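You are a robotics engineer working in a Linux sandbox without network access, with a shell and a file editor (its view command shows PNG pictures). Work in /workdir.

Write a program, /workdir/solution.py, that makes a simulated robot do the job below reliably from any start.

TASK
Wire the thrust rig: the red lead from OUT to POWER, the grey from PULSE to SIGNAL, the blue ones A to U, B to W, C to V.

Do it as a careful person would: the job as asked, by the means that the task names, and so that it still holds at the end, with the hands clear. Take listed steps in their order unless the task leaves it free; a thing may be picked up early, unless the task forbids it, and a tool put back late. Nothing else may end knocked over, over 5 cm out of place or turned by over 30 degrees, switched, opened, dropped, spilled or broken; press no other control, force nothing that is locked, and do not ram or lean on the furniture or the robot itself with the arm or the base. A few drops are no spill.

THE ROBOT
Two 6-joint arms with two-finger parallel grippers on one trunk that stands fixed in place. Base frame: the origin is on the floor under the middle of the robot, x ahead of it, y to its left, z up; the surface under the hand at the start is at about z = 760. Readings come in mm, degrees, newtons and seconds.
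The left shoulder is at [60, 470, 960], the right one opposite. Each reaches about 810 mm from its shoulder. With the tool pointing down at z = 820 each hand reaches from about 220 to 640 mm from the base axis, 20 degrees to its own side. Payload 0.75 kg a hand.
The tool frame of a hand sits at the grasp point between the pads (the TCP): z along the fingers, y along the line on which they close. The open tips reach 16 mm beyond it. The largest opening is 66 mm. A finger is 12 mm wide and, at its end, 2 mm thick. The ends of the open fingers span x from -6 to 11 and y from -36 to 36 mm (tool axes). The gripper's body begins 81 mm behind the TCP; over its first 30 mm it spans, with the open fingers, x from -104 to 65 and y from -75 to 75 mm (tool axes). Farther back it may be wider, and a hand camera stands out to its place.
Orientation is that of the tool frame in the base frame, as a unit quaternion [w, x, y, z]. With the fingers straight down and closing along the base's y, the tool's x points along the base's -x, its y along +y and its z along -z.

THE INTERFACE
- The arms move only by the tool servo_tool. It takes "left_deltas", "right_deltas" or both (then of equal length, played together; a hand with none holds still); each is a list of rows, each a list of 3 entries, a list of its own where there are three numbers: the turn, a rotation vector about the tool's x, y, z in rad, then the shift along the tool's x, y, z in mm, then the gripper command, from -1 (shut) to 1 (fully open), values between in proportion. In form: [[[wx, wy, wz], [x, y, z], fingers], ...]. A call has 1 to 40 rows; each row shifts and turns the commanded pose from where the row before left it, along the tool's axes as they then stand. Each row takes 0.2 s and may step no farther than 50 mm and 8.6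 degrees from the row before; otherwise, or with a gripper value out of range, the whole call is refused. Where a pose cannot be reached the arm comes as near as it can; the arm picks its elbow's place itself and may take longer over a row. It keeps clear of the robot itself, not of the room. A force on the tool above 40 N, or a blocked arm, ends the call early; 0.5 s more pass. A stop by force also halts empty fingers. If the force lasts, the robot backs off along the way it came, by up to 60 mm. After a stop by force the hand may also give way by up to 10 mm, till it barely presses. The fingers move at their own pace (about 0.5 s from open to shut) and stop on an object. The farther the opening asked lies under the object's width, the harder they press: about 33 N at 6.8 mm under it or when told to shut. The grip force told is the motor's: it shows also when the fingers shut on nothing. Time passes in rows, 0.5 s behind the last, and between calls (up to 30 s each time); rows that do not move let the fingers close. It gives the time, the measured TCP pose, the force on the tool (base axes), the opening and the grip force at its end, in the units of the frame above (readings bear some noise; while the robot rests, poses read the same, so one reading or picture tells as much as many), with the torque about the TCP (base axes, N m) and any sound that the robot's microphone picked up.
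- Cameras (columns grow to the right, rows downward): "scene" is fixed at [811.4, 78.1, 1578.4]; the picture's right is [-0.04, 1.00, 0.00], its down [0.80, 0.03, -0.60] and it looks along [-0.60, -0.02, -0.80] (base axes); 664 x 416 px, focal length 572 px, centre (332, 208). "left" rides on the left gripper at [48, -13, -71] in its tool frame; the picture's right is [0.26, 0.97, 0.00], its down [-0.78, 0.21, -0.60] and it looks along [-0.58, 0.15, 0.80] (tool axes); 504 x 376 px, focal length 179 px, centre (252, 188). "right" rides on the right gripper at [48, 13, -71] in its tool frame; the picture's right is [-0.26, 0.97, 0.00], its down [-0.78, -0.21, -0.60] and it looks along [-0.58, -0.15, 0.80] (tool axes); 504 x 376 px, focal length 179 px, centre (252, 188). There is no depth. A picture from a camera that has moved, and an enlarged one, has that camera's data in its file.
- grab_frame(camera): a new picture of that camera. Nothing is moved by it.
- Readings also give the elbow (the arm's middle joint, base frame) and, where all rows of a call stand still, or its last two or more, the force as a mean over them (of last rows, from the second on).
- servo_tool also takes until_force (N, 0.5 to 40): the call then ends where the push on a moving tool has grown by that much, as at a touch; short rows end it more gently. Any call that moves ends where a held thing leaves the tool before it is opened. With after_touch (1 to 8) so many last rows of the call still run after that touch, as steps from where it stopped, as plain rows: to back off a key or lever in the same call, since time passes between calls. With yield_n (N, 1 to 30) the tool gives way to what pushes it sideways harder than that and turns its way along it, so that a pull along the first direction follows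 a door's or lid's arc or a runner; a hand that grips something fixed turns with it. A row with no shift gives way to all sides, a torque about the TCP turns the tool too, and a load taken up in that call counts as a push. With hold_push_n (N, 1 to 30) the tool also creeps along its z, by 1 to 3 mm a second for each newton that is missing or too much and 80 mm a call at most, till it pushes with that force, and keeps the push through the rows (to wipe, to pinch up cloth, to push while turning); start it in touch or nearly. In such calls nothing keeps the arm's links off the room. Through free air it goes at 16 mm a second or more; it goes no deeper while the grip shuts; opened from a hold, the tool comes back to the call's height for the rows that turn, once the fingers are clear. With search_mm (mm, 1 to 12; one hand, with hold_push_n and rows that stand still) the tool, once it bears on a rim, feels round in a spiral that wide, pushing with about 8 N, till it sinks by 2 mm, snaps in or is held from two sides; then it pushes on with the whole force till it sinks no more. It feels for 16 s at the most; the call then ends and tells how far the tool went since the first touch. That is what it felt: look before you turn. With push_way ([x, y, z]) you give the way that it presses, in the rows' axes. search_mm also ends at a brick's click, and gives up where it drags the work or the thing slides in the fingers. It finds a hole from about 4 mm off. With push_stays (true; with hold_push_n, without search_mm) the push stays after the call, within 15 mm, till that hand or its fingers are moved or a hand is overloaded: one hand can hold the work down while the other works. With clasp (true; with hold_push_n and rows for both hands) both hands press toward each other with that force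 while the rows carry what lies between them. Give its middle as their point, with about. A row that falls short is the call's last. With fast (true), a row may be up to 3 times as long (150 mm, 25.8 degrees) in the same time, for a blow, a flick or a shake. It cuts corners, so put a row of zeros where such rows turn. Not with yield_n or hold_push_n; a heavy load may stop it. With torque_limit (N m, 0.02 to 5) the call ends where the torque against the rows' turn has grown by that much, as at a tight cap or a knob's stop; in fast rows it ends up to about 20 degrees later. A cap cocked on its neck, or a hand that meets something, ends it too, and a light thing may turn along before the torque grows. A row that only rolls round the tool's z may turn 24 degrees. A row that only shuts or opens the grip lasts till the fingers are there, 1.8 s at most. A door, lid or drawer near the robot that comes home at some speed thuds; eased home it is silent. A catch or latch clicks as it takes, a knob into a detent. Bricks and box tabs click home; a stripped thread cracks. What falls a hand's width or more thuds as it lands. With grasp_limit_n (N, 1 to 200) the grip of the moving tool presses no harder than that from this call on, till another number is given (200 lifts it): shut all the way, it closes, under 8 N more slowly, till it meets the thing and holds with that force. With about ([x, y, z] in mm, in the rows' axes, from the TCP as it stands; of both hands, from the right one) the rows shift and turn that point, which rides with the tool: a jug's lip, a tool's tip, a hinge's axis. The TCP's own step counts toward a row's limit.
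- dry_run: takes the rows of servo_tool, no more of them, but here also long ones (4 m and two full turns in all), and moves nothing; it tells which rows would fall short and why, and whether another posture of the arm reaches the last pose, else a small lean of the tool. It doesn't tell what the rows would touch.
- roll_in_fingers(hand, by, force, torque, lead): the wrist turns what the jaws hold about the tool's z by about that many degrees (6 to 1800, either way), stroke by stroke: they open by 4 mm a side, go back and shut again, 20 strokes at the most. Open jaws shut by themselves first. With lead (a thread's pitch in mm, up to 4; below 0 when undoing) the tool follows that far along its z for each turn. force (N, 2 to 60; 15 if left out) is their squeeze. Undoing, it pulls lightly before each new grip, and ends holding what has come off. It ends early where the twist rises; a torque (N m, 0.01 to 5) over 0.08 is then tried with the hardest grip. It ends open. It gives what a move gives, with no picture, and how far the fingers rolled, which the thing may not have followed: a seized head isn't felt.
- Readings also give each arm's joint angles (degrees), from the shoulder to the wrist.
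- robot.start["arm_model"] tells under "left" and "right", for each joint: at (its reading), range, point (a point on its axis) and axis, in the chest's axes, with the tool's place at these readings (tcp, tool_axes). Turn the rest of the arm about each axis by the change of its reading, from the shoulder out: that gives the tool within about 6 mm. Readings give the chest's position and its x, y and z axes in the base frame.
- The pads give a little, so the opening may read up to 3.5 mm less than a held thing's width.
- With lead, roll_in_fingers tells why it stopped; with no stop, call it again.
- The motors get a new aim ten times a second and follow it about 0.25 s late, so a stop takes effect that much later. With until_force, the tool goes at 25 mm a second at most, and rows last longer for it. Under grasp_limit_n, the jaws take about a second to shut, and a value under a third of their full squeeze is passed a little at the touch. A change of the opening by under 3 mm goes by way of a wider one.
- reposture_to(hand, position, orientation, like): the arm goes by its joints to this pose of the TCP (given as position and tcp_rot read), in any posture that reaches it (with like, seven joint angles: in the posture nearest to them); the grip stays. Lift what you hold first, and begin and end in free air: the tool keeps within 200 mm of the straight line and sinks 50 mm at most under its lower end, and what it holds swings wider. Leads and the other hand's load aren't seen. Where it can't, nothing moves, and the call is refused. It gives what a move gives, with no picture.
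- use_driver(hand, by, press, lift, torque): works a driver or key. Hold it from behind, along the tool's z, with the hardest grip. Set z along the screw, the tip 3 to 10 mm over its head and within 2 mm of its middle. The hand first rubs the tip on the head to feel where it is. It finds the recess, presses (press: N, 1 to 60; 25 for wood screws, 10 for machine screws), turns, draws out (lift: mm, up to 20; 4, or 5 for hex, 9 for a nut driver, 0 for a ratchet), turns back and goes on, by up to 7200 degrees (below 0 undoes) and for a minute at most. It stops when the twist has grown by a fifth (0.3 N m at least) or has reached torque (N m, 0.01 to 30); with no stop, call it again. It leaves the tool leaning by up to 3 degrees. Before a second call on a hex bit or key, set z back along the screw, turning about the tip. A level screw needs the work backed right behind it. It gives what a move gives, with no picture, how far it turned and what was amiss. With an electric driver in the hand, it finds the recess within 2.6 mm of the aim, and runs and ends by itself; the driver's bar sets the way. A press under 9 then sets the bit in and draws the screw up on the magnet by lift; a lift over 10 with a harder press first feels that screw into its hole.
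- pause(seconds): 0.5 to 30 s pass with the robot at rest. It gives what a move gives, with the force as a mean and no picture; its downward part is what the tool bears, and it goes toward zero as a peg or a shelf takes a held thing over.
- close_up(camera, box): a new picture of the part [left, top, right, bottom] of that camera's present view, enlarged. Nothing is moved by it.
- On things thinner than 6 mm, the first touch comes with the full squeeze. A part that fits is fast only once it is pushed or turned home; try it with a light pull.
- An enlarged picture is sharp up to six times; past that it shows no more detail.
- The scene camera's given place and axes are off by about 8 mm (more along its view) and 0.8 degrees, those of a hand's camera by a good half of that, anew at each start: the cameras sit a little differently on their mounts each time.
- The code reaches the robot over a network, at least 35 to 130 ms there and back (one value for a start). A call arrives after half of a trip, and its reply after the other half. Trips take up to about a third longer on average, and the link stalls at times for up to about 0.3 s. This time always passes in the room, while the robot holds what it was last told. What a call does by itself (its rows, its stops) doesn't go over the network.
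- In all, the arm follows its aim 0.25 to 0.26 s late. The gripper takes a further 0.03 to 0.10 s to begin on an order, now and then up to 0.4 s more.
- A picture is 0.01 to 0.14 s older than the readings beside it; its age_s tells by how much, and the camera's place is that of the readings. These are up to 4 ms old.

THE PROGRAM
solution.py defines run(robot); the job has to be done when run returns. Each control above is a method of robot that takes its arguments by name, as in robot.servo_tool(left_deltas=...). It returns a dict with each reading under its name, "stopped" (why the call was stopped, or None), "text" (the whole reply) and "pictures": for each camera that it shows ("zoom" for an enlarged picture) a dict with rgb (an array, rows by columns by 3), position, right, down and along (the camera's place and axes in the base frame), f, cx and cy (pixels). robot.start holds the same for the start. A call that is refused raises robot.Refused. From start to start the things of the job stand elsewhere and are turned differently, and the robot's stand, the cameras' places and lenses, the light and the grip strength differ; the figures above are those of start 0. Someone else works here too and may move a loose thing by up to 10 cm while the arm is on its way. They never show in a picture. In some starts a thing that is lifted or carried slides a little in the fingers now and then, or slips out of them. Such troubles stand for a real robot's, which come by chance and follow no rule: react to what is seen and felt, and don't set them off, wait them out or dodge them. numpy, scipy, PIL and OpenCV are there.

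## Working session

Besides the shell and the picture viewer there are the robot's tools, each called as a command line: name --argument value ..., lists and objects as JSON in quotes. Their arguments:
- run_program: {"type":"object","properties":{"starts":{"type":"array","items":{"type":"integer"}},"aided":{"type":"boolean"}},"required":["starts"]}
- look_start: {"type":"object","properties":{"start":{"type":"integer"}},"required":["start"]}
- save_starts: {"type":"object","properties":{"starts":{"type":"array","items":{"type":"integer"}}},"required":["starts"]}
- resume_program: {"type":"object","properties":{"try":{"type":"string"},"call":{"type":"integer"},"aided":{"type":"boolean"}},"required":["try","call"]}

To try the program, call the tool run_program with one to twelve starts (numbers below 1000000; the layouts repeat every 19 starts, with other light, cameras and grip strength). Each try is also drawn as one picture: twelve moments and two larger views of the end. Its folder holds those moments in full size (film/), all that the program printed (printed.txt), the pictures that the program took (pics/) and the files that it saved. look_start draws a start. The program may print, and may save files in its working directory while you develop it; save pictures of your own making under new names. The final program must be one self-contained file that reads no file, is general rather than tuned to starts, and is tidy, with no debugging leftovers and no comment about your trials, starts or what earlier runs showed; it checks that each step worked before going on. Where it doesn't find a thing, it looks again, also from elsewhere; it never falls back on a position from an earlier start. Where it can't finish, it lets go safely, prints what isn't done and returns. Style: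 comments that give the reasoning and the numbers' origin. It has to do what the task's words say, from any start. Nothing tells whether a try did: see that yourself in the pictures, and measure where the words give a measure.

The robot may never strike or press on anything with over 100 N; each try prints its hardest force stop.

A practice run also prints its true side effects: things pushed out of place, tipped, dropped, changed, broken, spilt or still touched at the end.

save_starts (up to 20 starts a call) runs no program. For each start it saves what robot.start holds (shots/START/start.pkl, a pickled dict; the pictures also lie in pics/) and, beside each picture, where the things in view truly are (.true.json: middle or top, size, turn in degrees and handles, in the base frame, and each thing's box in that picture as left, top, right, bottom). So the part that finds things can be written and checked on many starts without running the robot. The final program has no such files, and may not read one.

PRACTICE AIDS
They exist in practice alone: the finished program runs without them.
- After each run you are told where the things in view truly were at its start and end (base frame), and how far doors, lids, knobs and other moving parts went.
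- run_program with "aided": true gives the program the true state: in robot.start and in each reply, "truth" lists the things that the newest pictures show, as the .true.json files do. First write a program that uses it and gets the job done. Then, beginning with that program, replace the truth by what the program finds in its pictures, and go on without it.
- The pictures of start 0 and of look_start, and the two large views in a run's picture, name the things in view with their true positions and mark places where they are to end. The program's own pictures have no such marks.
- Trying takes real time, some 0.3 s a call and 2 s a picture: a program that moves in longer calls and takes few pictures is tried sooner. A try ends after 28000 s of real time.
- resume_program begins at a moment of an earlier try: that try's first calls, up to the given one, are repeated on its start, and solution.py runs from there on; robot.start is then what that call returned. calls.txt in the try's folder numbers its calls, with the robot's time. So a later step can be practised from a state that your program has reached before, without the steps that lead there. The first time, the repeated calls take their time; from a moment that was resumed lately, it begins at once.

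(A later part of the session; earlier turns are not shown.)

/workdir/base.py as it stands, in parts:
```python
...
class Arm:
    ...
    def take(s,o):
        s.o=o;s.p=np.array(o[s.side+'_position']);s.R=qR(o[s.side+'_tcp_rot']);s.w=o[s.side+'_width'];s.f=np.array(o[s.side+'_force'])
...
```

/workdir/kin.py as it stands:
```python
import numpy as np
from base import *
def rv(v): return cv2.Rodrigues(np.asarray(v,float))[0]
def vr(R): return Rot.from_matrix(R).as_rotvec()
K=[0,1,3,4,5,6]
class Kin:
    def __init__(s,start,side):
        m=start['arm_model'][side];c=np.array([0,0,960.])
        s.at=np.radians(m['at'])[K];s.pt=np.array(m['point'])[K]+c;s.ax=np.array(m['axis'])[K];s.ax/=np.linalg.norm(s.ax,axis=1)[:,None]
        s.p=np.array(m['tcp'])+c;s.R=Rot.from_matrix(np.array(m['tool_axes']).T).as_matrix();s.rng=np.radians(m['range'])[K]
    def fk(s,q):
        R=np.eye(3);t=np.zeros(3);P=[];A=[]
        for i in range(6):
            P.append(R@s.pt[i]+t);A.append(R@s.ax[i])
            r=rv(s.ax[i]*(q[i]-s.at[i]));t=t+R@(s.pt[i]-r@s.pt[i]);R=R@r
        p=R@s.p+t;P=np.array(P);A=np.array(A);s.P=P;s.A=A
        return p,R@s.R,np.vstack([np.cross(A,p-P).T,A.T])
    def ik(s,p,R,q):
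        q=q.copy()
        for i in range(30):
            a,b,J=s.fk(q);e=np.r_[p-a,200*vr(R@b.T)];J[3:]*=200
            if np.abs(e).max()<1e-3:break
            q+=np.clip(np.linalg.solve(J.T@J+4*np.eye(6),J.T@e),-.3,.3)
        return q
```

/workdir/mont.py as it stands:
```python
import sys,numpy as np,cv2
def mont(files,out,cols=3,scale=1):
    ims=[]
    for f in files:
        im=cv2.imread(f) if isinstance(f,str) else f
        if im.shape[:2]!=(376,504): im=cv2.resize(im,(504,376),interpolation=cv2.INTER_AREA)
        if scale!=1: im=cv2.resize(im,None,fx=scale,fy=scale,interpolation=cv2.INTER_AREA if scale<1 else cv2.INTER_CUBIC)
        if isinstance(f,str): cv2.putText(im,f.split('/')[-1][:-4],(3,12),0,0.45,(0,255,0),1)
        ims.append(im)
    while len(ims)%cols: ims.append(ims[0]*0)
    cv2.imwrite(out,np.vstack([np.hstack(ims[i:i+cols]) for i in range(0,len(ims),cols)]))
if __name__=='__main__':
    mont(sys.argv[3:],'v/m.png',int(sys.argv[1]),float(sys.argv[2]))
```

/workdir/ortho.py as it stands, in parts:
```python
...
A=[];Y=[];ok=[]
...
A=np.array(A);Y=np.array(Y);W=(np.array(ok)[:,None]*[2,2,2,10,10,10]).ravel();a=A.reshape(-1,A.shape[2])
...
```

```bash
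mkdir -p /workdir/src /workdir/old; cd /workdir; mv ba.py fitk.py ortho.py base.py kin.py old/
cat > src/10_head.py <<'EOF'
"""Wire the thrust rig with two soft, poorly calibrated arms.

Units are mm, N and radians unless a name or comment says degrees.
"""
import itertools

import cv2
import numpy as np
from scipy import ndimage
from scipy.spatial import cKDTree
from scipy.spatial.transform import Rotation

DEG = np.pi / 180
UP = np.array([0.0, 0.0, 1.0])
TABLE_Z = 760.0

# The rig, measured in rectified pictures: four boxes screwed down in one row, their fronts in one
# plane. Each socket: its colour and its place along the row, leftwards from A.
SOCKETS = {
    "OUT": ("red", 244.0), "PULSE": ("grey", 154.0), "POWER": ("red", 84.0), "SIGNAL": ("grey", 42.0),
    "A": ("blue", 0.0), "B": ("blue", -42.0), "C": ("blue", -84.0),
    "U": ("blue", -150.0), "V": ("blue", -194.0), "W": ("blue", -238.0),
}
SOCKET_HEIGHT = 34.0
RING_RADIUS = 8.5
HOLE_RADIUS = 3.3


class Trouble(Exception):
    """A step did not work; the message says what was seen."""


def unit(v):
    v = np.asarray(v, float)
    return v / np.maximum(np.linalg.norm(v, axis=-1, keepdims=True), 1e-12)


def turn(vector):
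    """The matrix of a rotation vector."""
    return cv2.Rodrigues(np.asarray(vector, float))[0]


def turn_vector(matrix):
    return cv2.Rodrigues(matrix)[0].ravel()


def cross(a, b):
    """np.cross without its overhead, which would dominate the kinematics."""
    return a[..., [1, 2, 0]] * b[..., [2, 0, 1]] - a[..., [2, 0, 1]] * b[..., [1, 2, 0]]


def wrap(angle):
    return (angle + np.pi) % (2 * np.pi) - np.pi


def hand_axes(yaw, pitch, roll=0.0):
    """Tool axes of a hand whose camera looks towards yaw, its fingers pitched that way from straight down."""
    return turn(UP * yaw) @ turn([roll, 0, 0]) @ turn([0, -pitch, 0]) @ np.diag([-1.0, 1.0, -1.0])
EOF
cat > src/20_arm.py <<'EOF'
# ---------------------------------------------------------------------------------------------------
# Arms
# ---------------------------------------------------------------------------------------------------

JOINTS = [0, 1, 3, 4, 5, 6]  # the third of the seven readings is a dummy
LEVER = np.array([480.0, 500.0, 480.0, 170.0, 200.0, 60.0])  # mm that a held pin moves per radian

# What is unknown of an arm, as standard deviations: six joint offsets, six sags (per N m of weight),
# six backlashes (taken up by the weight), the camera's shift and turn on its mount, its focal length.
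ARM_SPREAD = np.r_[np.array([0.6, 0.6, 0.6, 2.5, 2.5, 2.5]) * DEG,
                   np.array([1e-3, 0.05, 0.05, 0.3, 0.3, 0.3]) * DEG,
                   np.array([1e-3, 1e-3, 1e-3, 0.1, 0.1, 0.15]) * DEG,
                   [4.0] * 3, [0.4 * DEG] * 3, 0.003]


class Arm:
    """One arm: its kinematics as read, its calibration and the pose that it was last told to take."""

    def __init__(self, start, side):
        self.side = side
        self.sign = 1 if side == "left" else -1
        model = start["arm_model"][side]
        chest = np.array(start["chest position"], float)
        self.zero = np.radians(model["at"])[JOINTS]
        self.limits = np.radians(model["range"])[JOINTS]
        self.points = np.array(model["point"])[JOINTS] + chest
        self.axes = unit(np.array(model["axis"])[JOINTS])
        self.tcp = np.array(model["tcp"]) + chest
        self.tool = Rotation.from_matrix(np.array(model["tool_axes"]).T).as_matrix()
        place, axes = picture_pose(start["pictures"][side])
        self.eye_place = self.tool.T @ (place - self.tcp)
        self.eye_axes = self.tool.T @ axes
        self.errors = np.zeros(len(ARM_SPREAD))
        # A joint only moves once its aim leads it by this much (backwards, forwards); learnt as it moves.
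        self.lag = np.array([[-0.15, -1.25, -0.5, -0.4, -0.3, -0.25], [0.15, 0.7, 0.35, 0.2, 0.3, 0.25]]) * DEG
        self.q = self.zero.copy()
        self.aim = self.zero.copy()
        self.read(start)
        self.opening = self.width

    def chain(self, q):
        """TCP, tool axes, and a point and the direction of each joint's axis."""
        axes, shift = np.eye(3), np.zeros(3)
        points, directions = np.empty((6, 3)), np.empty((6, 3))
        for j in range(6):
            points[j], directions[j] = axes @ self.points[j] + shift, axes @ self.axes[j]
            axes = axes @ turn(self.axes[j] * (q[j] - self.zero[j]))
            shift = points[j] - axes @ self.points[j]
        return axes @ self.tcp + shift, axes @ self.tool, points, directions

    def jacobian(self, q, point=None):
        tcp, _, points, directions = self.chain(q)
        return np.vstack([cross(directions, (tcp if point is None else point) - points).T, directions.T])

    def error_terms(self, q):
        """What offset, sag and backlash are multiplied by. The masses are rough; the fit scales them."""
        tcp, axes, points, directions = self.chain(q)
        masses = ((1, 0.8, (points[1] + points[2]) / 2), (2, 0.7, (points[2] + points[4]) / 2),
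                  (5, 1.0, tcp + axes @ [-10, 0, -120]))
        weight = sum(-0.0098 * mass * cross(directions, centre - points)[:, 2] * (np.arange(6) <= link)
                     for link, mass, centre in masses)
        return np.array([np.ones(6), weight, np.tanh(weight / [1, 1, 1, 0.1, 0.1, 0.02])])

    def true_joints(self, q):
        return q + (self.errors[:18].reshape(3, 6) * self.error_terms(q)).sum(0)

    def pose(self, q=None):
        """Where the tool truly is at these readings."""
        return self.chain(self.true_joints(self.q if q is None else q))[:2]

    def eye(self):
        """The camera's true pose in the tool frame."""
        return self.eye_place + self.errors[18:21], turn(self.errors[21:24]) @ self.eye_axes

    def unbent(self, place, axes, seed):
        """Joint angles of the ideal arm for a pose, in the seed's posture, and how far off they leave it."""
        q = seed.copy()
        for _ in range(40):
            tcp, now, points, directions = self.chain(q)
            miss = np.r_[place - tcp, 200 * turn_vector(axes @ now.T)]
            if np.abs(miss).max() < 0.01:
                break
            jac = np.vstack([cross(directions, tcp - points).T, 200 * directions.T])
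            step = np.linalg.solve(jac.T @ jac + 4 * np.eye(6), jac.T @ miss)
            q += step * min(1.0, 0.5 / np.abs(step).max())
        return q, np.abs(miss).max()

    def solve(self, place, axes):
        """Readings at which the tool truly has this pose, or None. The elbow stays up and the wrist bent
        down, and both stay away from straight, where the robot's own solver would lose the path."""
        place = np.asarray(place, float)
        out = place - 200 * axes[:, 2] - self.points[1]
        bearing = np.arctan2(out[1], out[0])
        yaw = np.arctan2(-axes[0, 1], axes[1, 1])
        seed = np.array([-self.sign * bearing, 0.3, 1.7, 0.0, 1.1, self.sign * wrap(yaw - bearing)])
        true, miss = self.unbent(place, axes, seed)
        true[5] = wrap(true[5])
        q = 2 * true - self.true_joints(true)
        q += true - self.true_joints(q)
        inside = np.all(q > self.limits[:, 0] + 4 * DEG) and np.all(q < self.limits[:, 1] - 4 * DEG)
        return q if miss < 0.05 and inside and q[2] > 32 * DEG and q[4] > 14 * DEG and abs(q[3]) < 110 * DEG else None

    def read(self, reply):
        """Take a reply's readings. Angles come rounded to 0.1 degrees, which is 1 mm at the hand, so they
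        are refined with the TCP's place, which comes to 0.1 mm."""
        q = np.radians(reply[self.side + "_joint angles"])[JOINTS]
        jac = self.jacobian(q)[:3]
        miss = np.array(reply[self.side + "_position"]) - self.chain(q)[0]
        self.q = q + jac.T @ np.linalg.solve(jac @ jac.T + 100.0 ** 2 * np.eye(3), miss)
        self.width = reply[self.side + "_width"]
        self.force = np.array(reply.get(self.side + "_mean force", reply[self.side + "_force"]), float)

    def row(self, q_from, q_to):
        place, axes = self.chain(q_from)[:2]
        next_place, next_axes = self.chain(q_to)[:2]
        return [turn_vector(axes.T @ next_axes).tolist(), (axes.T @ (next_place - place)).tolist(),
                float(np.clip(self.opening / 33.0 - 1, -1, 1))]


def picture_pose(picture):
    axes = np.column_stack([picture["right"], picture["down"], picture["along"]])
    return np.array(picture["position"], float), Rotation.from_matrix(axes).as_matrix()


class View:
    """A hand camera's picture with the camera's calibrated pose."""

    def __init__(self, arm, picture):
        self.arm = arm
        self.rgb = np.ascontiguousarray(picture["rgb"], np.uint8)
        self.nominal_f = picture["f"]
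        self.centre = np.array([picture["cx"], picture["cy"]]) - 0.5  # pixel centres at whole numbers
        self.width = arm.width
        place, axes = picture_pose(picture)
        tool = axes @ arm.eye_axes.T
        self.q = arm.unbent(place - tool @ arm.eye_place, tool, arm.q)[0]
        self.locate()

    def locate(self):
        self.tcp, self.tool = self.arm.pose(self.q)
        place, axes = self.arm.eye()
        self.place, self.axes = self.tcp + self.tool @ place, self.tool @ axes
        self.f = self.nominal_f * (1 + self.arm.errors[24])

    def project(self, points):
        local = (np.asarray(points) - self.place) @ self.axes
        return local[..., :2] / np.maximum(local[..., 2:], 1e-3) * self.f + self.centre

    def rays(self, pixels):
        flat = (np.asarray(pixels, float) - self.centre) / self.f
        return unit(np.concatenate([flat, np.ones_like(flat[..., :1])], -1) @ self.axes.T)

    def inside(self, pixels, margin=0):
        return np.all((pixels >= margin) & (pixels <= np.array(self.rgb.shape[1::-1]) - 1 - margin), -1)

    def sample(self, points):
        """The colours seen at a two-dimensional array of points."""
        pixels = np.clip(self.project(points), -9999, 9999).astype(np.float32)
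        return cv2.remap(self.rgb.astype(np.float32), pixels, None, cv2.INTER_LINEAR, borderMode=cv2.BORDER_REPLICATE)


class Body:
    """Both arms: moves given as joint angles, and pictures."""

    def __init__(self, robot):
        self.robot = robot
        self.left, self.right = self.arms = Arm(robot.start, "left"), Arm(robot.start, "right")
        self.lens = {arm: robot.start["pictures"][arm.side] for arm in self.arms}
        self.reply = robot.start

    def other(self, arm):
        return self.right if arm is self.left else self.left

    def play(self, paths, **options):
        """Run equally long lists of joint aims, a row each. Tells whether all rows ran."""
        length = len(next(iter(paths.values())))
        for first in range(0, length, 40):
            rows = {}
            for arm, path in paths.items():
                aims = [arm.aim] + list(path[first:first + 40])
                rows[arm.side + "_deltas"] = [arm.row(a, b) for a, b in zip(aims, aims[1:])]
            self.reply = self.robot.servo_tool(**rows, **options)
            for arm in self.arms:
                arm.read(self.reply)
            short = self.reply["stopped"] or any("out of reach" in key for key in self.reply)
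            log_reply(self, short)  # DBG
            for arm, path in paths.items():
                # A call that ends early leaves the aim about where the arm is.
                arm.aim = arm.q.copy() if short else np.array(path[first:first + 40][-1])
            if short:
                return False
        return True

    def move(self, goals, step=35.0, rest=1, **options):
        """Go straight in joint space through each arm's list of goals, at most step mm a row."""
        paths = {}
        for arm, stations in goals.items():
            path = [arm.aim]
            for goal in np.atleast_2d(stations):
                change = goal - path[-1]
                speeds = np.array([arm.jacobian(path[-1] + part * change) @ change for part in (0, 0.5, 1)])
                rows = max(np.linalg.norm(speeds[:, :3], axis=1).max() / step,
                           np.linalg.norm(speeds[:, 3:], axis=1).max() / (7 * DEG))
                path += list(np.linspace(path[-1], goal, int(rows) + 2)[1:])
            paths[arm] = path[1:]
        length = max(map(len, paths.values())) + rest
        return self.play({arm: path + path[-1:] * (length - len(path)) for arm, path in paths.items()}, **options)

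    def lead_to(self, arm, goal, slack, step=20.0):
        """Aim each joint past its goal by its lag, so that friction leaves it on the goal. A joint that is
        within slack mm is eased off instead, or it would creep on."""
        before = arm.q.copy()
        forwards = (goal > before).astype(int)
        needed = np.abs(goal - before) * LEVER > slack
        middle = arm.lag.mean(0)
        aim = np.where(needed, goal + arm.lag[forwards, range(6)], before + middle)
        if not self.move({arm: aim}, step):
            return False
        change = np.where(needed, np.clip(arm.aim - arm.q - arm.lag[forwards, range(6)], -0.4 * DEG, 0.4 * DEG), 0)
        arm.lag[forwards, range(6)] += 0.7 * change
        arm.lag[1 - forwards, range(6)] += 0.2 * change
        arm.lag = np.sort(arm.lag, axis=0)
        return True

    def settle(self, arm, goal, within=0.5, tries=6):
        """Bring the hand to the goal in free air; returns by how many mm it is still off."""
        for attempt in range(tries + 1):
            miss = arm.jacobian(goal) @ (goal - arm.q)
            off = max(np.linalg.norm(miss[:3]), 50 * np.linalg.norm(miss[3:]))
            log(2, "settle", attempt, miss[:3], miss[3:] / DEG)  # DBG
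            if off < within or attempt == tries or not self.lead_to(arm, goal, 0.4 * within):
                return off

    def grip(self, arm, opening, **options):
        arm.opening = opening
        self.play({arm: [arm.aim] * 3}, **options)

    def look(self, arm, points=None, margin=0.0):
        """A picture; given points, enlarged to show just them and margin mm around."""
        if points is None:
            return View(arm, self.robot.grab_frame(camera=arm.side)["pictures"][arm.side])
        lens = self.lens[arm]
        size = np.array(lens["rgb"].shape[1::-1], float)
        (tcp, tool), (place, axes) = arm.pose(), arm.eye()
        local = (np.atleast_2d(points) - tcp - tool @ place) @ tool @ axes
        depth = np.maximum(local[:, 2:], 10.0)
        pixels = local[:, :2] / depth * lens["f"] + [lens["cx"], lens["cy"]]
        pad = margin * lens["f"] * np.linalg.norm(local, axis=1, keepdims=True) / depth ** 2
        low, high = np.clip((pixels - pad).min(0), 0, size), np.clip((pixels + pad).max(0), 0, size)
        half = size / 2 * np.clip(((high - low) / size).max(), 1 / 6, 1)  # sharp up to six times
        middle = np.clip((low + high) / 2, half, size - half)
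        box = np.round(np.r_[middle - half, middle + half]).astype(int).tolist()
        return View(arm, self.robot.close_up(camera=arm.side, box=box)["pictures"]["zoom"])
EOF
cat > src/30_rig.py <<'EOF'
# ---------------------------------------------------------------------------------------------------
# The rig, and the calibration of the arms on its rings
# ---------------------------------------------------------------------------------------------------

def ring_shade(rgb, colour):
    """A grey picture in which rings of this colour stand out bright from their box."""
    r, g, b = np.moveaxis(rgb.astype(np.float32), -1, 0)
    return {"red": r - (g + b) / 2, "blue": b - r, "grey": np.minimum(r, b)}[colour]


def ring_match(shade, pixels_per_mm):
    """How well a ring with its hole and a margin of box fits at each pixel (correlation)."""
    half = int(11 * pixels_per_mm)
    radius = np.hypot(*np.mgrid[-half:half + 1, -half:half + 1]) / pixels_per_mm
    ring = ndimage.gaussian_filter(((radius > HOLE_RADIUS) & (radius < RING_RADIUS)).astype(np.float32), 0.8)
    return np.pad(cv2.matchTemplate(shade, ring, cv2.TM_CCOEFF_NORMED), half)


def peaks(score, least, spacing, most):
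    """Rows and columns of the highest local maxima."""
    found = np.argwhere((score > least) & (score == ndimage.maximum_filter(score, spacing)))
    return found[np.argsort(-score[tuple(found.T)])[:most]]


def spot_rings(view):
    """Find the row of sockets with no idea where it is: {name: pixel}. The picture is laid on an upright
    plane ahead, where rings come out round; a ring's name follows from the row's colours and spacing."""
    z, y = np.meshgrid(np.arange(880.0, 700, -1), np.arange(480.0, -480, -1), indexing="ij")
    plane = np.stack([np.full_like(y, 470.0), y, z], -1)
    flat, shown = view.sample(plane), view.inside(view.project(plane), 4)
    spots = {}
    for colour in ("red", "grey", "blue"):
        shade = ring_shade(flat, colour)
        match = np.max([ring_match(shade, scale) for scale in (0.7, 0.85, 1.0, 1.2, 1.45)], 0)
        contrast = ndimage.gaussian_filter(shade, 4) - ndimage.minimum_filter(ndimage.gaussian_filter(shade, 2), 27)
        spots[colour] = peaks(match * shown * (contrast > 10), 0.5, 15, 30).astype(float)
    best = {}
    for a, b in itertools.permutations(spots["blue"], 2):
        if not (25 < b[1] - a[1] < 70 and abs(b[0] - a[0]) < 15):
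            continue
        row = {"A": a, "B": b}
        for name in ("C", "SIGNAL", "POWER", "U", "V", "W", "PULSE", "OUT"):
            colour, along = SOCKETS[name]
            near = sorted(row, key=lambda known: abs(SOCKETS[known][1] - along))[:3]
            slope, guess = np.polyfit([SOCKETS[n][1] - along for n in near], [row[n] for n in near], 1)
            gaps = np.linalg.norm(spots[colour] - guess, axis=1)
            if len(gaps) and gaps.min() < 0.16 * np.linalg.norm(slope) * abs(SOCKETS[near[0]][1] - along):
                row[name] = spots[colour][gaps.argmin()]
        if len(row) > len(best):
            best = row
    return {name: view.project(plane[int(r), int(c)]) for name, (r, c) in best.items()} if len(best) >= 6 else {}


class Rig:
    """The rig's place, fitted together with the arms' errors to every ring that has been sighted."""

    # Socket A and the row's turn: anywhere ahead on the table, facing the robot.
    GUESS = np.array([470.0, 0.0, TABLE_Z + SOCKET_HEIGHT, 0.0])
    SPREAD = np.array([150.0, 150.0, 1.0, 0.5])

    def __init__(self, arms):
        self.arms = arms
        self.state = self.GUESS.copy()
        self.sightings = []

    @property
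    def yaw(self):
        return self.state[3]

    @property
    def axes(self):
        """Columns: into the sockets, leftwards along the row, up."""
        return turn(UP * self.yaw)

    @property
    def table(self):
        return self.state[2] - SOCKET_HEIGHT

    def world(self, local):
        return np.asarray(local, float) @ self.axes.T + self.state[:3]

    def local(self, points):
        return (np.asarray(points) - self.state[:3]) @ self.axes

    def socket(self, name):
        return self.world([0, SOCKETS[name][1], 0])

    def measure_ring(self, view, name, reach):
        """The middle of a ring in the front's plane, sought within reach mm of where it should be."""
        middle, face = self.socket(name), self.axes[:, 1:].T
        if not view.inside(view.project(middle), 5) or unit(middle - view.place) @ self.axes[:, 0] < 0.25:
            return None
        steps = np.arange(-reach - 11, reach + 11.1, 0.5)
        grid = middle + np.stack(np.meshgrid(steps, steps), -1) @ face
        match = ring_match(ring_shade(view.sample(grid), SOCKETS[name][0]), 2.0)
        if match.max() < 0.55:
            return None
        middle = grid[np.unravel_index(match.argmax(), match.shape)]
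        angles = np.arange(60) * 6 * DEG
        spokes = np.column_stack([np.cos(angles), np.sin(angles)])
        radii = RING_RADIUS + np.linspace(-2.2, 2.2, 23)
        for _ in range(2):
            points = middle + (spokes @ face)[:, None] * radii[:, None]
            seen = view.sample(points)
            inner, outer = seen[:, :3].mean(1), seen[:, -3:].mean(1)
            ring, box = np.median(inner, 0), np.median(outer, 0)
            contrast = np.linalg.norm(ring - box) + 1e-6
            # Spokes that do not run from the ring's colour into the box's are covered by something.
            clear = ((np.linalg.norm(inner - ring, axis=1) < 0.3 * contrast)
                     & (np.linalg.norm(outer - box, axis=1) < 0.3 * contrast)
                     & view.inside(view.project(points[:, -1])))
            share = np.clip(((seen - box) @ (ring - box) / contrast ** 2 - 0.25) * 2, 0, 1)
            edge = radii[0] + (share.sum(1) - 0.5) * (radii[1] - radii[0])
            design = np.column_stack([spokes, np.ones(len(spokes))])
            for limit in (0.8, 0.4, 0.3):
                if clear.sum() < 36 or contrast < 15:
                    return None
                circle = np.linalg.lstsq(design[clear], edge[clear], rcond=None)[0]
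                clear &= np.abs(design @ circle - edge) < limit + 0.02 * reach
            middle = middle + circle[:2] @ face
        RADII.append(circle[2])  # DBG
        return middle if abs(circle[2] - RING_RADIUS) < 0.7 + 0.03 * reach else None

    def sight(self, view, reach=4.0, names=SOCKETS):
        """Add the rings that a view shows to the fit; returns how many there were."""
        found = {name: self.measure_ring(view, name, reach) for name in names}
        pixels = {name: view.project(middle) for name, middle in found.items() if middle is not None}
        if pixels:
            self.sightings.append((view, pixels, 0.15))
            self.fit()
        return len(pixels)

    def fit(self, rounds=2):
        """Gauss-Newton on the rig's place and both arms' errors, each scaled by its spread."""
        count = len(ARM_SPREAD)
        spread = np.r_[self.SPREAD, ARM_SPREAD, ARM_SPREAD]
        for _ in range(rounds):
            now = np.r_[self.state - self.GUESS, self.arms[0].errors, self.arms[1].errors] / spread
            normal, pull, self.misses = np.eye(len(now)), -now, []
            for view, pixels, noise in self.sightings:
                rig_part, arm_part, miss = self.linearise(view, pixels)
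                jac = np.zeros((len(miss), len(now)))
                first = 4 + count * self.arms.index(view.arm)
                jac[:, :4], jac[:, first:first + count] = rig_part, arm_part
                jac *= spread
                # Besides each ring's own noise, the whole view is off by what the model leaves out.
                wobble = arm_part[:, 18:24] * ([0.1] * 3 + [0.03 * DEG] * 3)
                weight = np.linalg.inv(noise ** 2 * np.eye(len(miss)) + wobble @ wobble.T)
                weight /= np.sqrt(1 + miss @ weight @ miss / (4 * len(miss)))
                normal += jac.T @ weight @ jac
                pull = pull + jac.T @ weight @ miss
                self.misses.append(np.sqrt(np.mean(miss ** 2)) / view.f)
            step = np.linalg.solve(normal, pull) * spread
            self.state += step[:4]
            self.arms[0].errors += step[4:4 + count]
            self.arms[1].errors += step[4 + count:]
        self.cov = np.linalg.inv(normal) * np.outer(spread, spread)  # DBG
        for view, _, _ in self.sightings:
            view.locate()

    def linearise(self, view, pixels):
        """How a view's rings move with the rig's and the arm's unknowns, and their present misses."""
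        view.locate()
        arm = view.arm
        rings = np.array([self.socket(name) for name in pixels])
        local = (rings - view.place) @ view.axes
        lens = np.zeros((len(rings), 2, 3))
        lens[:, 0, 0] = lens[:, 1, 1] = 1
        lens[:, :, 2] = -local[:, :2] / local[:, 2:]
        lens = lens * (view.f / local[:, 2, None, None]) @ view.axes.T
        _, _, points, directions = arm.chain(arm.true_joints(view.q))
        joints = -lens @ cross(directions, rings[:, None] - points).transpose(0, 2, 1)
        swivel = -lens @ cross(view.tool.T, (rings - view.place)[:, None]).transpose(0, 2, 1)
        shown = view.project(rings)
        arm_part = np.concatenate([joints * term for term in arm.error_terms(view.q)]
                                  + [-lens @ view.tool, swivel, (shown - view.centre)[..., None]], 2)
        rig_part = np.concatenate([lens, lens @ cross(UP, rings - self.state[:3])[..., None]], 2)
        miss = (np.array(list(pixels.values())) - shown).ravel()
        return rig_part.reshape(len(miss), -1), arm_part.reshape(len(miss), -1), miss
EOF
cat > src/05_dbg.py <<'EOF'
import pickle, time, os
import numpy as np
np.set_printoptions(precision=2, suppress=True, linewidth=200)
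LOG = []
RADII = []
KEEP = {}
STATE = {"calls": 0, "clock": 0}
def log(level, *a):
    LOG.append((level, "[%d %.0fs] " % (STATE["calls"], STATE["clock"]) + " ".join("%.2f" % x if isinstance(x, float) else str(x) for x in a)))
def log_reply(body, short):
    r = body.reply
    STATE["clock"] = r["clock"]
    extra = {k: v for k, v in r.items() if not k.startswith(("left_", "right_", "chest")) and k not in ("clock", "text", "pictures", "truth", "stopped") and "allow" not in k}
    if short or extra: log(1, "REPLY", r["stopped"], extra)
class Spy:
    def __init__(s, robot): s.r = robot; s.start = robot.start; s.Refused = robot.Refused
    def __getattr__(s, n):
        f = getattr(s.r, n)
        def g(**k):
            o = f(**k); STATE["calls"] += 1
            if o.get("truth") and o.get("pictures"): STATE["truth"] = o["truth"]
            return o
        return g
def plain(o):
    if type(o).__name__ == "View":
        return dict(VIEW=1, side=o.arm.side, jpg=cv2.imencode(".jpg", o.rgb, [cv2.IMWRITE_JPEG_QUALITY, 97, cv2.IMWRITE_JPEG_SAMPLING_FACTOR, cv2.IMWRITE_JPEG_SAMPLING_FACTOR_444])[1], **{k: v for k, v in o.__dict__.items() if k in ("nominal_f", "centre", "width", "q", "tcp", "tool", "place", "axes", "f")})
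    if type(o).__name__ == "Plug": return dict(PLUG=1, **{k: plain(v) for k, v in o.__dict__.items()})
    if isinstance(o, dict): return {k: plain(v) for k, v in o.items()}
    if isinstance(o, (list, tuple)): return [plain(v) for v in o]
    if isinstance(o, np.ndarray): return o.copy()
    return o
def keep(tag, **k):
    KEEP.setdefault(tag, []).append(plain(dict(k, call=STATE["calls"], truth=STATE.get("truth"))))
def flush():
    open("log.txt", "w").write("\n".join("%d %s" % l for l in LOG))
    pickle.dump(KEEP, open("keep.pkl", "wb"))
EOF
cat > build.py <<'EOF'
"""build.py dbg|final|<exp file>: concatenates src/ into solution.py (and lib.py for offline use)."""
import sys,glob,re
mode=sys.argv[1]
parts=[open(f).read().rstrip()+'\n' for f in sorted(glob.glob('src/*.py')) if 'dbg' not in f]
code='\n\n'.join(parts);dbg=open('src/05_dbg.py').read()
open('lib.py','w').write(dbg+code+'''
def revive(o,arms):
    if isinstance(o,dict):
        if 'VIEW' in o:
            v=View.__new__(View);v.__dict__.update(o);v.arm=arms[o['side']];v.rgb=cv2.imdecode(o['jpg'],1);return v
        if 'PLUG' in o:
            v=Plug.__new__(Plug);v.__dict__.update({k:revive(x,arms) for k,x in o.items()});return v
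        return {k:revive(x,arms) for k,x in o.items()}
    if isinstance(o,list):return [revive(x,arms) for x in o]
    return o
def load(run):
    K=pickle.load(open(run+'/keep.pkl','rb'));st=K.pop('start');arms={s:Arm(st,s) for s in('left','right')}
    return revive(K,arms),arms
''')
if mode=='final':
    code=''.join(l for l in code.splitlines(True) if not l.rstrip().endswith('# DBG'))
else:
    if mode!='dbg':code+='\n\n'+open(mode).read()
    code=dbg+code+'''
_run=run
def run(robot):
    KEEP['start']={k:v for k,v in robot.start.items()};t=time.time();c=time.process_time()
    try:_run(Spy(robot))
    except Exception:
        import traceback;log(0,traceback.format_exc());print(traceback.format_exc()[-900:])
    finally:log(0,'real',time.time()-t,'cpu',time.process_time()-c);flush()
'''
open('solution.py','w').write(code)
EOF
mkdir -p exp; cat > exp/cal.py <<'EOF'
def run(robot):
    body=Body(robot);rig=Rig(body.arms);rng=np.random.default_rng(0)
    body.move({a:a.solve([300,a.sign*150,900],hand_axes(-a.sign*10*DEG,35*DEG)) for a in body.arms},rest=2)
    for a in body.arms:
        v=body.look(a);px=spot_rings(v);log(0,a.side,list(px));keep('first',v=v)
        if px: rig.sightings.append((v,px,1.0))
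    rig.fit(8);log(0,rig.state)
    park=lambda a:a.solve([250,a.sign*400,980],hand_axes(0,10*DEG))
    for a in body.arms:
        body.move({body.other(a):park(body.other(a))})
        n=0
        while n<36:
            p=rig.world([-rng.uniform(60,170),a.sign*rng.uniform(-30,300),rng.uniform(45,130)])
            yaw=rng.uniform(-80,80)*DEG
            if abs(p[1]+120*np.tan(yaw*.7))>300:continue
            q=a.solve(p,hand_axes(yaw,rng.uniform(5,45)*DEG,rng.uniform(-20,20)*DEG))
            if q is None:continue
            n+=1;body.move({a:q},rest=2)
            (tcp,tool),(pl,ax)=a.pose(),a.eye();c=tcp+tool@pl
            S=np.array([rig.socket(s) for s in SOCKETS]);S=S[(unit(S-c)@rig.axes[:,0]>.45)&(unit(S-c)@(tool@ax)[:,2]>.68)]
            if not len(S):continue
            v=body.look(a,S,14);m=rig.sight(v,16 if n<4 else 6);log(0,a.side,n,len(S),m,v.f,rig.state,rig.misses[-1]*200)
            keep('cal',v=v)
    for a in body.arms:log(0,a.errors/ARM_SPREAD)
    print(rig.state,np.median(RADII),np.median(rig.misses)*200)
    for a in body.arms:
        body.move({a:a.solve([330,a.sign*420,850],hand_axes(a.sign*60*DEG,0))})
        for w in(66,40,24,13,0):
            body.grip(a,w);keep('fing',v=body.look(a));tcp,tool=a.pose();keep('fing',v=body.look(a,[tcp+tool@[3,s*w/2,12] for s in(-1,1)],12))
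EOF
python3 build.py exp/cal.py; python3 - <<'EOF'
from lib import *
st=pickle.load(open('shots/7/start.pkl','rb'))
for s in('left','right'):
    a=Arm(st,s);t=time.time()
    print(a.eye_place,a.solve([300,a.sign*150,900],hand_axes(-a.sign*10*DEG,35*DEG))/DEG,a.solve([250,a.sign*400,980],hand_axes(0,10*DEG))/DEG,a.solve([330,a.sign*420,850],hand_axes(a.sign*60*DEG,0))/DEG,time.time()-t)
    print(spot_rings(View(a,st['pictures'][s])).keys())
EOF
```

```text
[ 48.86 -12.49 -70.18] [ 67.03   6.31 122.48 -47.29  40.86  90.93] [ 24.28 -34.9  137.09  -4.37  68.79  25.5 ] [ 10.5    0.15 134.28   0.07  45.59  70.42] 0.005307674407958984
dict_keys([])
[ 48.04  11.96 -70.21] [ 67.04   6.28 122.49 -47.3   40.87  90.94] [ 24.23 -34.92 137.09  -4.37  68.8   25.44] [ 10.46   0.15 134.27   0.05  45.6   70.38] 0.0053479671478271484
dict_keys([])
```

run_program --starts '[7,0,14]' --aided true

```text
start 7: the program ran to its end; ended at 273 s after 181 calls; force stops 0; side effects: none; picture: runs/007_start7/film.png
truly, at the start (base frame, mm): red rig lead middle [440.0, 114.0, 762.0]; red rig plug middle [389.0, 199.0, 766.0], turned 133.0 degrees; red rig plug middle [423.0, 220.0, 766.0], turned 113.0 degrees; grey rig lead middle [273.0, 118.0, 762.0]; grey rig plug middle [309.0, 219.0, 766.0], turned -56.0 degrees; grey rig plug middle [343.0, 198.0, 766.0], turned -20.0 degrees; blue rig lead middle [363.0, -65.0, 763.0]; blue rig plug middle [357.0, 39.0, 766.0], turned 112.0 degrees; blue rig plug middle [389.0, 15.0, 766.0], turned 20.0 degrees; blue rig lead middle [360.0, -152.0, 763.0]; blue rig plug middle [306.0, -59.0, 766.0], turned 106.0 degrees; blue rig plug middle [345.0, -55.0, 766.0], turned 91.0 degrees; blue rig lead middle [310.0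, -284.0, 762.0]; blue rig plug middle [307.0, -178.0, 766.0], turned 64.0 degrees; blue rig plug middle [346.0, -185.0, 766.0], turned 69.0 degrees; sponge middle [625.0, -25.0, 769.0]
truly, at the end (base frame, mm): red rig lead middle [440.0, 114.0, 762.0]; red rig plug middle [389.0, 199.0, 766.0], turned 133.0 degrees; red rig plug middle [423.0, 220.0, 766.0], turned 113.0 degrees; grey rig lead middle [273.0, 118.0, 762.0]; grey rig plug middle [309.0, 219.0, 766.0], turned -56.0 degrees; grey rig plug middle [343.0, 198.0, 766.0], turned -20.0 degrees; blue rig lead middle [363.0, -65.0, 763.0]; blue rig plug middle [357.0, 39.0, 766.0], turned 112.0 degrees; blue rig plug middle [389.0, 15.0, 766.0], turned 20.0 degrees; blue rig lead middle [360.0, -152.0, 763.0]; blue rig plug middle [306.0, -59.0, 766.0], turned 106.0 degrees; blue rig plug middle [345.0, -55.0, 766.0], turned 91.0 degrees; blue rig lead middle [310.0, -284.0, 762.0]; blue rig plug middle [307.0, -178.0, 766.0], turned 64.0 degrees; blue rig plug middle [346.0, -185.0, 766.0], turned 69.0 degrees; motor arm middle [383.0, -554.0, 754.0], turned 2.0 degrees
truly, parts that move: transmitter bind button slides from 0 (shut) to 2 (open) mm: -0 at the start, -0 to -0 on the way, -0 at the end; red arming switch turns from -22 (shut) to 22 (open) degrees: -22 at the start, -22 to -22 on the way, -22 at the end
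[471.24  -9.99 796.82   0.  ] 8.217024305661518 0.3029169868275583

start 0: the program ran to its end; ended at 263 s after 182 calls; force stops 0; side effects: none; picture: runs/007_start0/film.png
truly, at the start (base frame, mm): red rig lead middle [377.0, 275.0, 762.0]; red rig plug middle [346.0, 374.0, 766.0], turned 116.0 degrees; red rig plug middle [385.0, 379.0, 766.0], turned 84.0 degrees; grey rig lead middle [315.0, 238.0, 762.0]; grey rig plug middle [262.0, 330.0, 766.0], turned 94.0 degrees; grey rig plug middle [300.0, 343.0, 766.0], turned 121.0 degrees; blue rig lead middle [336.0, 7.0, 762.0]; blue rig plug middle [278.0, 95.0, 766.0], turned 97.0 degrees; blue rig plug middle [315.0, 111.0, 766.0], turned 125.0 degrees; blue rig lead middle [395.0, -219.0, 762.0]; blue rig plug middle [356.0, -124.0, 766.0], turned 82.0 degrees; blue rig plug middle [380.0, -114.0, 766.0], turned 126.0 degrees; blue rig lead middle [315.0, -192.0, 762.0]; blue rig plug middle [256.0, -101.0, 766.0], turned 105.0 degrees; blue rig plug middle [295.0, -92.0, 766.0], turned -155.0 degrees; sponge middle [575.0, 25.0, 769.0]
truly, at the end (base frame, mm): red rig lead middle [377.0, 275.0, 762.0]; red rig plug middle [346.0, 374.0, 766.0], turned 116.0 degrees; red rig plug middle [385.0, 379.0, 766.0], turned 84.0 degrees; grey rig lead middle [315.0, 238.0, 762.0]; grey rig plug middle [262.0, 330.0, 766.0], turned 94.0 degrees; grey rig plug middle [300.0, 343.0, 766.0], turned 121.0 degrees; blue rig lead middle [336.0, 7.0, 762.0]; blue rig plug middle [278.0, 95.0, 766.0], turned 97.0 degrees; blue rig plug middle [315.0, 111.0, 766.0], turned 125.0 degrees; blue rig lead middle [395.0, -219.0, 762.0]; blue rig plug middle [356.0, -124.0, 766.0], turned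 82.0 degrees; blue rig plug middle [380.0, -114.0, 766.0], turned 126.0 degrees; blue rig lead middle [315.0, -192.0, 762.0]; blue rig plug middle [256.0, -101.0, 766.0], turned 105.0 degrees; blue rig plug middle [295.0, -92.0, 766.0], turned -155.0 degrees; motor arm middle [333.0, -504.0, 754.0], turned 2.0 degrees
truly, parts that move: fourth motor turns from 0 (shut) to 360 (open) degrees: 0 at the start, 0 to 0 on the way, 0 at the end
[423.12  41.71 796.21   0.01] 8.214856897989907 0.3020699515015943

start 14: the program ran to its end; ended at 267 s after 180 calls; force stops 0; side effects: none; picture: runs/007_start14/film.png
truly, at the start (base frame, mm): red rig lead middle [542.0, 258.0, 811.0]; red rig plug middle [498.0, 307.0, 766.0], turned 86.0 degrees; red rig plug middle [535.0, 322.0, 766.0], turned 155.0 degrees; grey rig lead middle [421.0, 173.0, 762.0]; grey rig plug middle [356.0, 257.0, 766.0], turned 102.0 degrees; grey rig plug middle [392.0, 275.0, 766.0], turned 129.0 degrees; blue rig lead middle [448.0, -101.0, 762.0]; blue rig plug middle [389.0, -26.0, 766.0], turned 162.0 degrees; blue rig plug middle [425.0, -9.0, 766.0], turned 75.0 degrees; blue rig lead middle [474.0, -254.0, 762.0]; blue rig plug middle [444.0, -152.0, 766.0], turned 74.0 degrees; blue rig plug middle [484.0, -149.0, 766.0], turned 134.0 degrees; blue rig lead middle [343.0, -237.0, 762.0]; blue rig plug middle [367.0, -134.0, 766.0], turned 35.0 degrees; blue rig plug middle [404.0, -151.0, 766.0], turned 56.0 degrees
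truly, at the end (base frame, mm): red rig lead middle [542.0, 258.0, 811.0]; red rig plug middle [498.0, 307.0, 766.0], turned 86.0 degrees; red rig plug middle [535.0, 322.0, 766.0], turned 155.0 degrees; blue rig lead middle [448.0, -101.0, 762.0]; blue rig plug middle [389.0, -26.0, 766.0], turned 162.0 degrees; blue rig lead middle [474.0, -254.0, 762.0]; blue rig plug middle [444.0, -152.0, 766.0], turned 74.0 degrees; blue rig lead middle [343.0, -237.0, 762.0]; blue rig plug middle [367.0, -134.0, 766.0], turned 35.0 degrees; blue rig plug middle [404.0, -151.0, 766.0], turned 56.0 degrees; motor arm middle [433.0, -554.0, 754.0], turned 2.0 degrees; motor arm middle [437.0, -613.0, 754.0], turned -3.0 degrees; motor arm middle [433.0, -667.0, 754.0], turned 1.0 degrees; top plate middle [610.0, -583.0, 763.0], turned -90.0 degrees; fourth motor middle [655.0, 378.0, 834.0], turned to 0.0 degrees (shut 0.0, open 360.0); fourth propeller nut middle [655.0, 378.0, 869.0], turned -90.0 degrees
truly, parts that move: transmitter bind button slides from 0 (shut) to 2 (open) mm: -0 at the start, -0 to -0 on the way, -0 at the end; fourth motor turns from 0 (shut) to 360 (open) degrees: 0 at the start, 0 to 0 on the way, 0 at the end
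[516.49 -57.25 794.1   -0.01] 8.14633494377136 0.48077343507849385
```

```bash
cd /workdir; cat > exp/resid.py <<'EOF'
import sys;sys.path.insert(0,'.')
from lib import *
for s in (7,0,14):
    K,arms=load(f'runs/007_start{s}');rig=Rig((arms['left'],arms['right']))
    for e in K['first']: e['v'].locate();px=spot_rings(e['v']);rig.sightings+=[(e['v'],px,1.)]*bool(px)
    rig.fit(8)
    for i,e in enumerate(K['cal']): e['v'].locate();rig.sight(e['v'],12)
    rig.sightings=[]
    for e in K['cal']:
        v=e['v'];v.locate();f={n:rig.measure_ring(v,n,3) for n in SOCKETS};px={n:v.project(m) for n,m in f.items() if m is not None}
        if px:rig.sightings.append((v,px,.15))
    rig.fit(4)
    F={};Y=[];W=[];ID=[]
    for iv,(v,px,_) in enumerate(rig.sightings):
        rp,ap,miss=rig.linearise(v,px);n=len(px);two=lambda A:np.hstack([A*(v.side=='left'),A*(v.side=='right')])
        u=(np.array(list(px.values()))-v.centre)/v.f;r2=(u**2).sum(1,keepdims=True);J=ap[:,:6];q=v.q
        lens=rp[:,:3];rings=np.repeat([rig.socket(k) for k in px],2,0)
        _,_,P,D=v.arm.chain(q)
        rg=np.zeros((2*n,10,3))
        for i,k in enumerate(px):rg[2*i:2*i+2,list(SOCKETS).index(k)]=lens[2*i:2*i+2]
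        geo=[];Rk=np.eye(3)
        for j in range(6):
            geo.append(np.c_[lens@Rk*1.0,np.einsum('ni,nki->nk',lens,cross(Rk.T,(rings-P[j])[:,None]))*.3*DEG]);Rk=Rk@turn(v.arm.axes[j]*(q[j]-v.arm.zero[j]))
        f=dict(base=np.c_[rp*[100,100,3,1],two(ap[:,:6]*ARM_SPREAD[:6]),two(ap[:,18:]*ARM_SPREAD[18:])],sag=two(ap[:,6:12]*.5*DEG),back=two(ap[:,12:18]*.3*DEG),
          k1=two((u*r2*v.f).reshape(-1,1)*.01),k2=two((u*r2*r2*v.f).reshape(-1,1)*.01),pp=two(np.tile(np.eye(2),(n,1))*v.f*.01),gain=two(J*(q-v.arm.zero)*.01),ecc=two(np.c_[J*np.sin(q),J*np.cos(q)]*.3*DEG),
          ecc2=two(np.c_[J*np.sin(2*q),J*np.cos(2*q)]*.3*DEG),rings=rg.reshape(2*n,-1),root=two(geo[0]),geo=two(np.hstack(geo[1:])),tilt=(lens[:,2]*rings[:,1])[:,None]*DEG)
        for k in f:F.setdefault(k,[]).append(f[k])
        Y+=list(miss);W+=[200/v.f/.05]*2*n;ID+=[iv]*2*n
    F={k:np.vstack(x) for k,x in F.items()};Y=np.array(Y);W=np.array(W)
    def ev(use):
        A=np.hstack([F[k] for k in use])*W[:,None];y=Y*W;w=np.ones(len(y))
        for _ in range(4):
            H=(A.T*w)@A+np.eye(A.shape[1]);x=np.linalg.solve(H,(A.T*w)@y);r=y-A@x;w=1/np.sqrt(1+(r/4)**2)
        return np.median(abs(r))*1.48*.05,x
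    use=['base','sag','back'];print(s,len(Y),ev(use)[0])
    for _ in range(5):
        sc={k:ev(use+[k])[0] for k in F if k not in use};k=min(sc,key=sc.get);use.append(k);print('  ',k,'%.3f'%sc[k])
    x=ev(use)[1];j=0
    for k in use:
        n=F[k].shape[1]
        if k not in('base','geo','sag','back'):print('    ',k,x[j:j+n])
        j+=n
EOF
python3 exp/resid.py
```

```text
7 556 0.21247801590555584
   rings 0.108
   geo 0.085
   ecc2 0.075
   gain 0.065
   tilt 0.064
     rings [ 0.09  1.18 -0.13  0.04  1.2   0.07 -0.01  0.2   0.04 -0.08  0.14  0.03 -0.11  0.14  0.06 -0.07  0.14  0.   -0.05  0.09 -0.05  0.06 -0.95 -0.03  0.07 -1.03 -0.04  0.05 -1.11 -0.04]
     ecc2 [-0.66  0.74 -0.24 -0.11 -0.15 -0.04 -1.26 -0.55  0.06 -0.06 -0.06  0.05  0.02 -0.53  0.35  0.07 -0.01  0.08  0.11  0.82  0.   -0.12  0.08 -0.05]
     gain [-1.46 -0.41 -0.42  0.01 -0.18 -0.03 -0.04  0.48  0.29  0.13  0.    0.04]
     tilt [0.13]
0 622 0.2163748343085172
   rings 0.109
   geo 0.071
   gain 0.068
   ecc 0.061
   ecc2 0.059
     rings [-0.03  2.28  0.32 -0.04  1.87  0.46 -0.    0.54  0.25  0.01  0.36  0.13  0.03  0.14  0.04  0.03 -0.06 -0.07 -0.05 -0.24 -0.14  0.04 -1.42 -0.22  0.01 -1.65 -0.33 -0.01 -1.83 -0.44]
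     gain [ 0.85  0.14  0.14 -0.07  0.52  0.2   0.26 -1.   -0.11 -0.17  0.67  0.19]
     ecc [-0.32  0.1   1.4  -0.03  0.03 -0.59 -0.53  0.35 -0.11 -0.15  0.18  0.13  0.03 -0.32  2.21  1.12  1.19 -0.17 -0.06  0.21 -1.01 -2.36  0.45  0.44]
     ecc2 [ 0.4  -0.49  0.18 -0.03  0.23  0.1   0.74 -0.12  0.21 -0.14  0.51 -0.1  -0.09  0.15  0.16 -0.23  0.24 -0.08  0.18 -0.73  0.57  0.86  0.79 -0.05]Traceback (most recent call last):
  File "/workdir/exp/resid.py", line 35, in <module>
    use=['base','sag','back'];print(s,len(Y),ev(use)[0])
                                             ~~^^^^^
  File "/workdir/exp/resid.py", line 31, in ev
    A=np.hstack([F[k] for k in use])*W[:,None];y=Y*W;w=np.ones(len(y))
                 ~^^^
KeyError: 'base'
```

```bash
cd /workdir; sed -i 's/244.0)/245.0)/; s/154.0)/155.0)/; s/-150.0)/-151.0)/; s/-194.0)/-195.0)/; s/-238.0)/-239.0)/; s/^RING_RADIUS = 8.5/RING_RADIUS = 8.2/' src/10_head.py; python3 build.py exp/cal.py; sed -i 's/for s in (7,0,14)/for s in (7,0)/; s/if k not in(.base.,.geo.,.sag.,.back.)/if k not in("base",)/; s/for _ in range(5):/for _ in range(3):/' exp/resid.py; python3 exp/resid.py; head -4 runs/007_start14/log.txt; python3 - <<'EOF'
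from lib import *
from mont import mont
ims=[]
for s in (7,0,14):
    K,arms=load(f'runs/007_start{s}')
    for i in (3,7,15):
        v=K['fing'][i]['v'];im=v.rgb[...,::-1].copy()
        for sg in(-1,1):
            for x in(-6,11):
                for t in(0,3):
                    p=v.project(v.tcp+v.tool@[x,sg*(v.width/2+t),16]);cv2.circle(im,tuple(np.round(p).astype(int)),2,(0,255,0) if x>0 else (0,0,255),-1)
        ims.append(im)
mont(ims,'v/m.png',3,0.9)
EOF
```

```text
7 288 0.10189378679599709
   rings 0.085
   ecc2 0.075
   geo 0.063
     sag [ 0.   -0.07  0.11  0.42  0.08 -1.32  0.    0.07  0.04 -0.03 -0.03 -0.  ]
     back [ 0.    0.19  0.21 -0.04  0.08  0.05  0.    0.02  0.02 -0.08 -0.08  0.01]
     rings [-0.08  0.3   0.7   0.02  0.16  0.55  0.05  0.05  0.25  0.03 -0.06  0.11  0.07 -0.09 -0.02 -0.03 -0.07 -0.11 -0.19 -0.01 -0.16  0.18 -0.2  -0.5   0.12 -0.29 -0.61 -0.18  0.2  -0.57]
     ecc2 [-0.07  0.47 -0.18 -0.12 -0.18 -0.04  0.03 -0.29  0.03 -0.06 -0.11  0.07  0.01 -0.   -0.05  0.05  0.   -0.05 -0.02  0.03  0.03 -0.06 -0.01 -0.02]
     geo [ 0.08  0.74 -0.38 -0.34  0.26 -0.06  0.41  0.16  0.42 -0.08  0.19  0.57  0.39  0.2  -0.13 -0.06 -0.13  0.13 -0.17 -0.02  0.71 -0.04 -0.12  0.08 -0.35  0.3   0.15 -0.13 -0.44  0.39  0.    0.    0.02
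 -0.   -0.03 -0.01  0.    0.01  0.01  0.   -0.03 -0.01 -0.01 -0.01  0.02 -0.   -0.01 -0.03 -0.05  0.02 -0.   -0.01 -0.    0.02 -0.05  0.02  0.01 -0.01 -0.02  0.02]
0 640 0.12989623821578597
   geo 0.094
   rings 0.072
   gain 0.069
     sag [ 0.    0.07 -0.06  0.05 -0.13 -0.45  0.    0.06  0.05  0.71  0.24  1.27]
     back [ 0.    0.06 -1.05 -0.1   0.13  0.09  0.    0.29 -0.57  0.24  0.01  0.01]
     geo [-0.07  0.04  0.5   0.07  0.39 -0.21 -0.2   0.2  -1.57 -0.16 -0.44  0.58 -0.24  0.24  0.03 -0.28 -0.3   0.1  -0.26  0.25 -0.14  0.09  0.02 -0.04  0.01 -0.08  0.13  0.1   0.06 -0.66 -0.91 -1.78 -0.46
 -0.23  0.12  0.08  0.12  0.08 -0.11  0.1   0.16  0.01  0.31  0.42  0.13 -0.04 -0.02 -0.44  0.31  0.4   0.25  3.5  -2.08  0.06  0.87  1.42 -0.88  2.76 -1.52  2.33]
     rings [ 0.03  1.    0.16 -0.02  0.7   0.31 -0.02  0.4   0.17 -0.03  0.26  0.09 -0.01  0.08  0.05  0.02 -0.11 -0.03 -0.04 -0.27 -0.08  0.04 -0.46 -0.13  0.02 -0.72 -0.21 -0.   -0.88 -0.29]
     gain [ 0.15 -0.03 -0.06 -0.14  0.01 -0.    0.06  0.18  0.44  0.18  0.25  0.01]
0 [2 3s] left []
0 [3 3s] right ['A', 'B', 'U', 'V', 'PULSE', 'OUT']
0 [3 3s] [515.98 -24.45 794.08  -0.14]
0 [6 10s] left 1 6 1 480.97 [518.94 -35.37 794.07  -0.17] 0.80
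```

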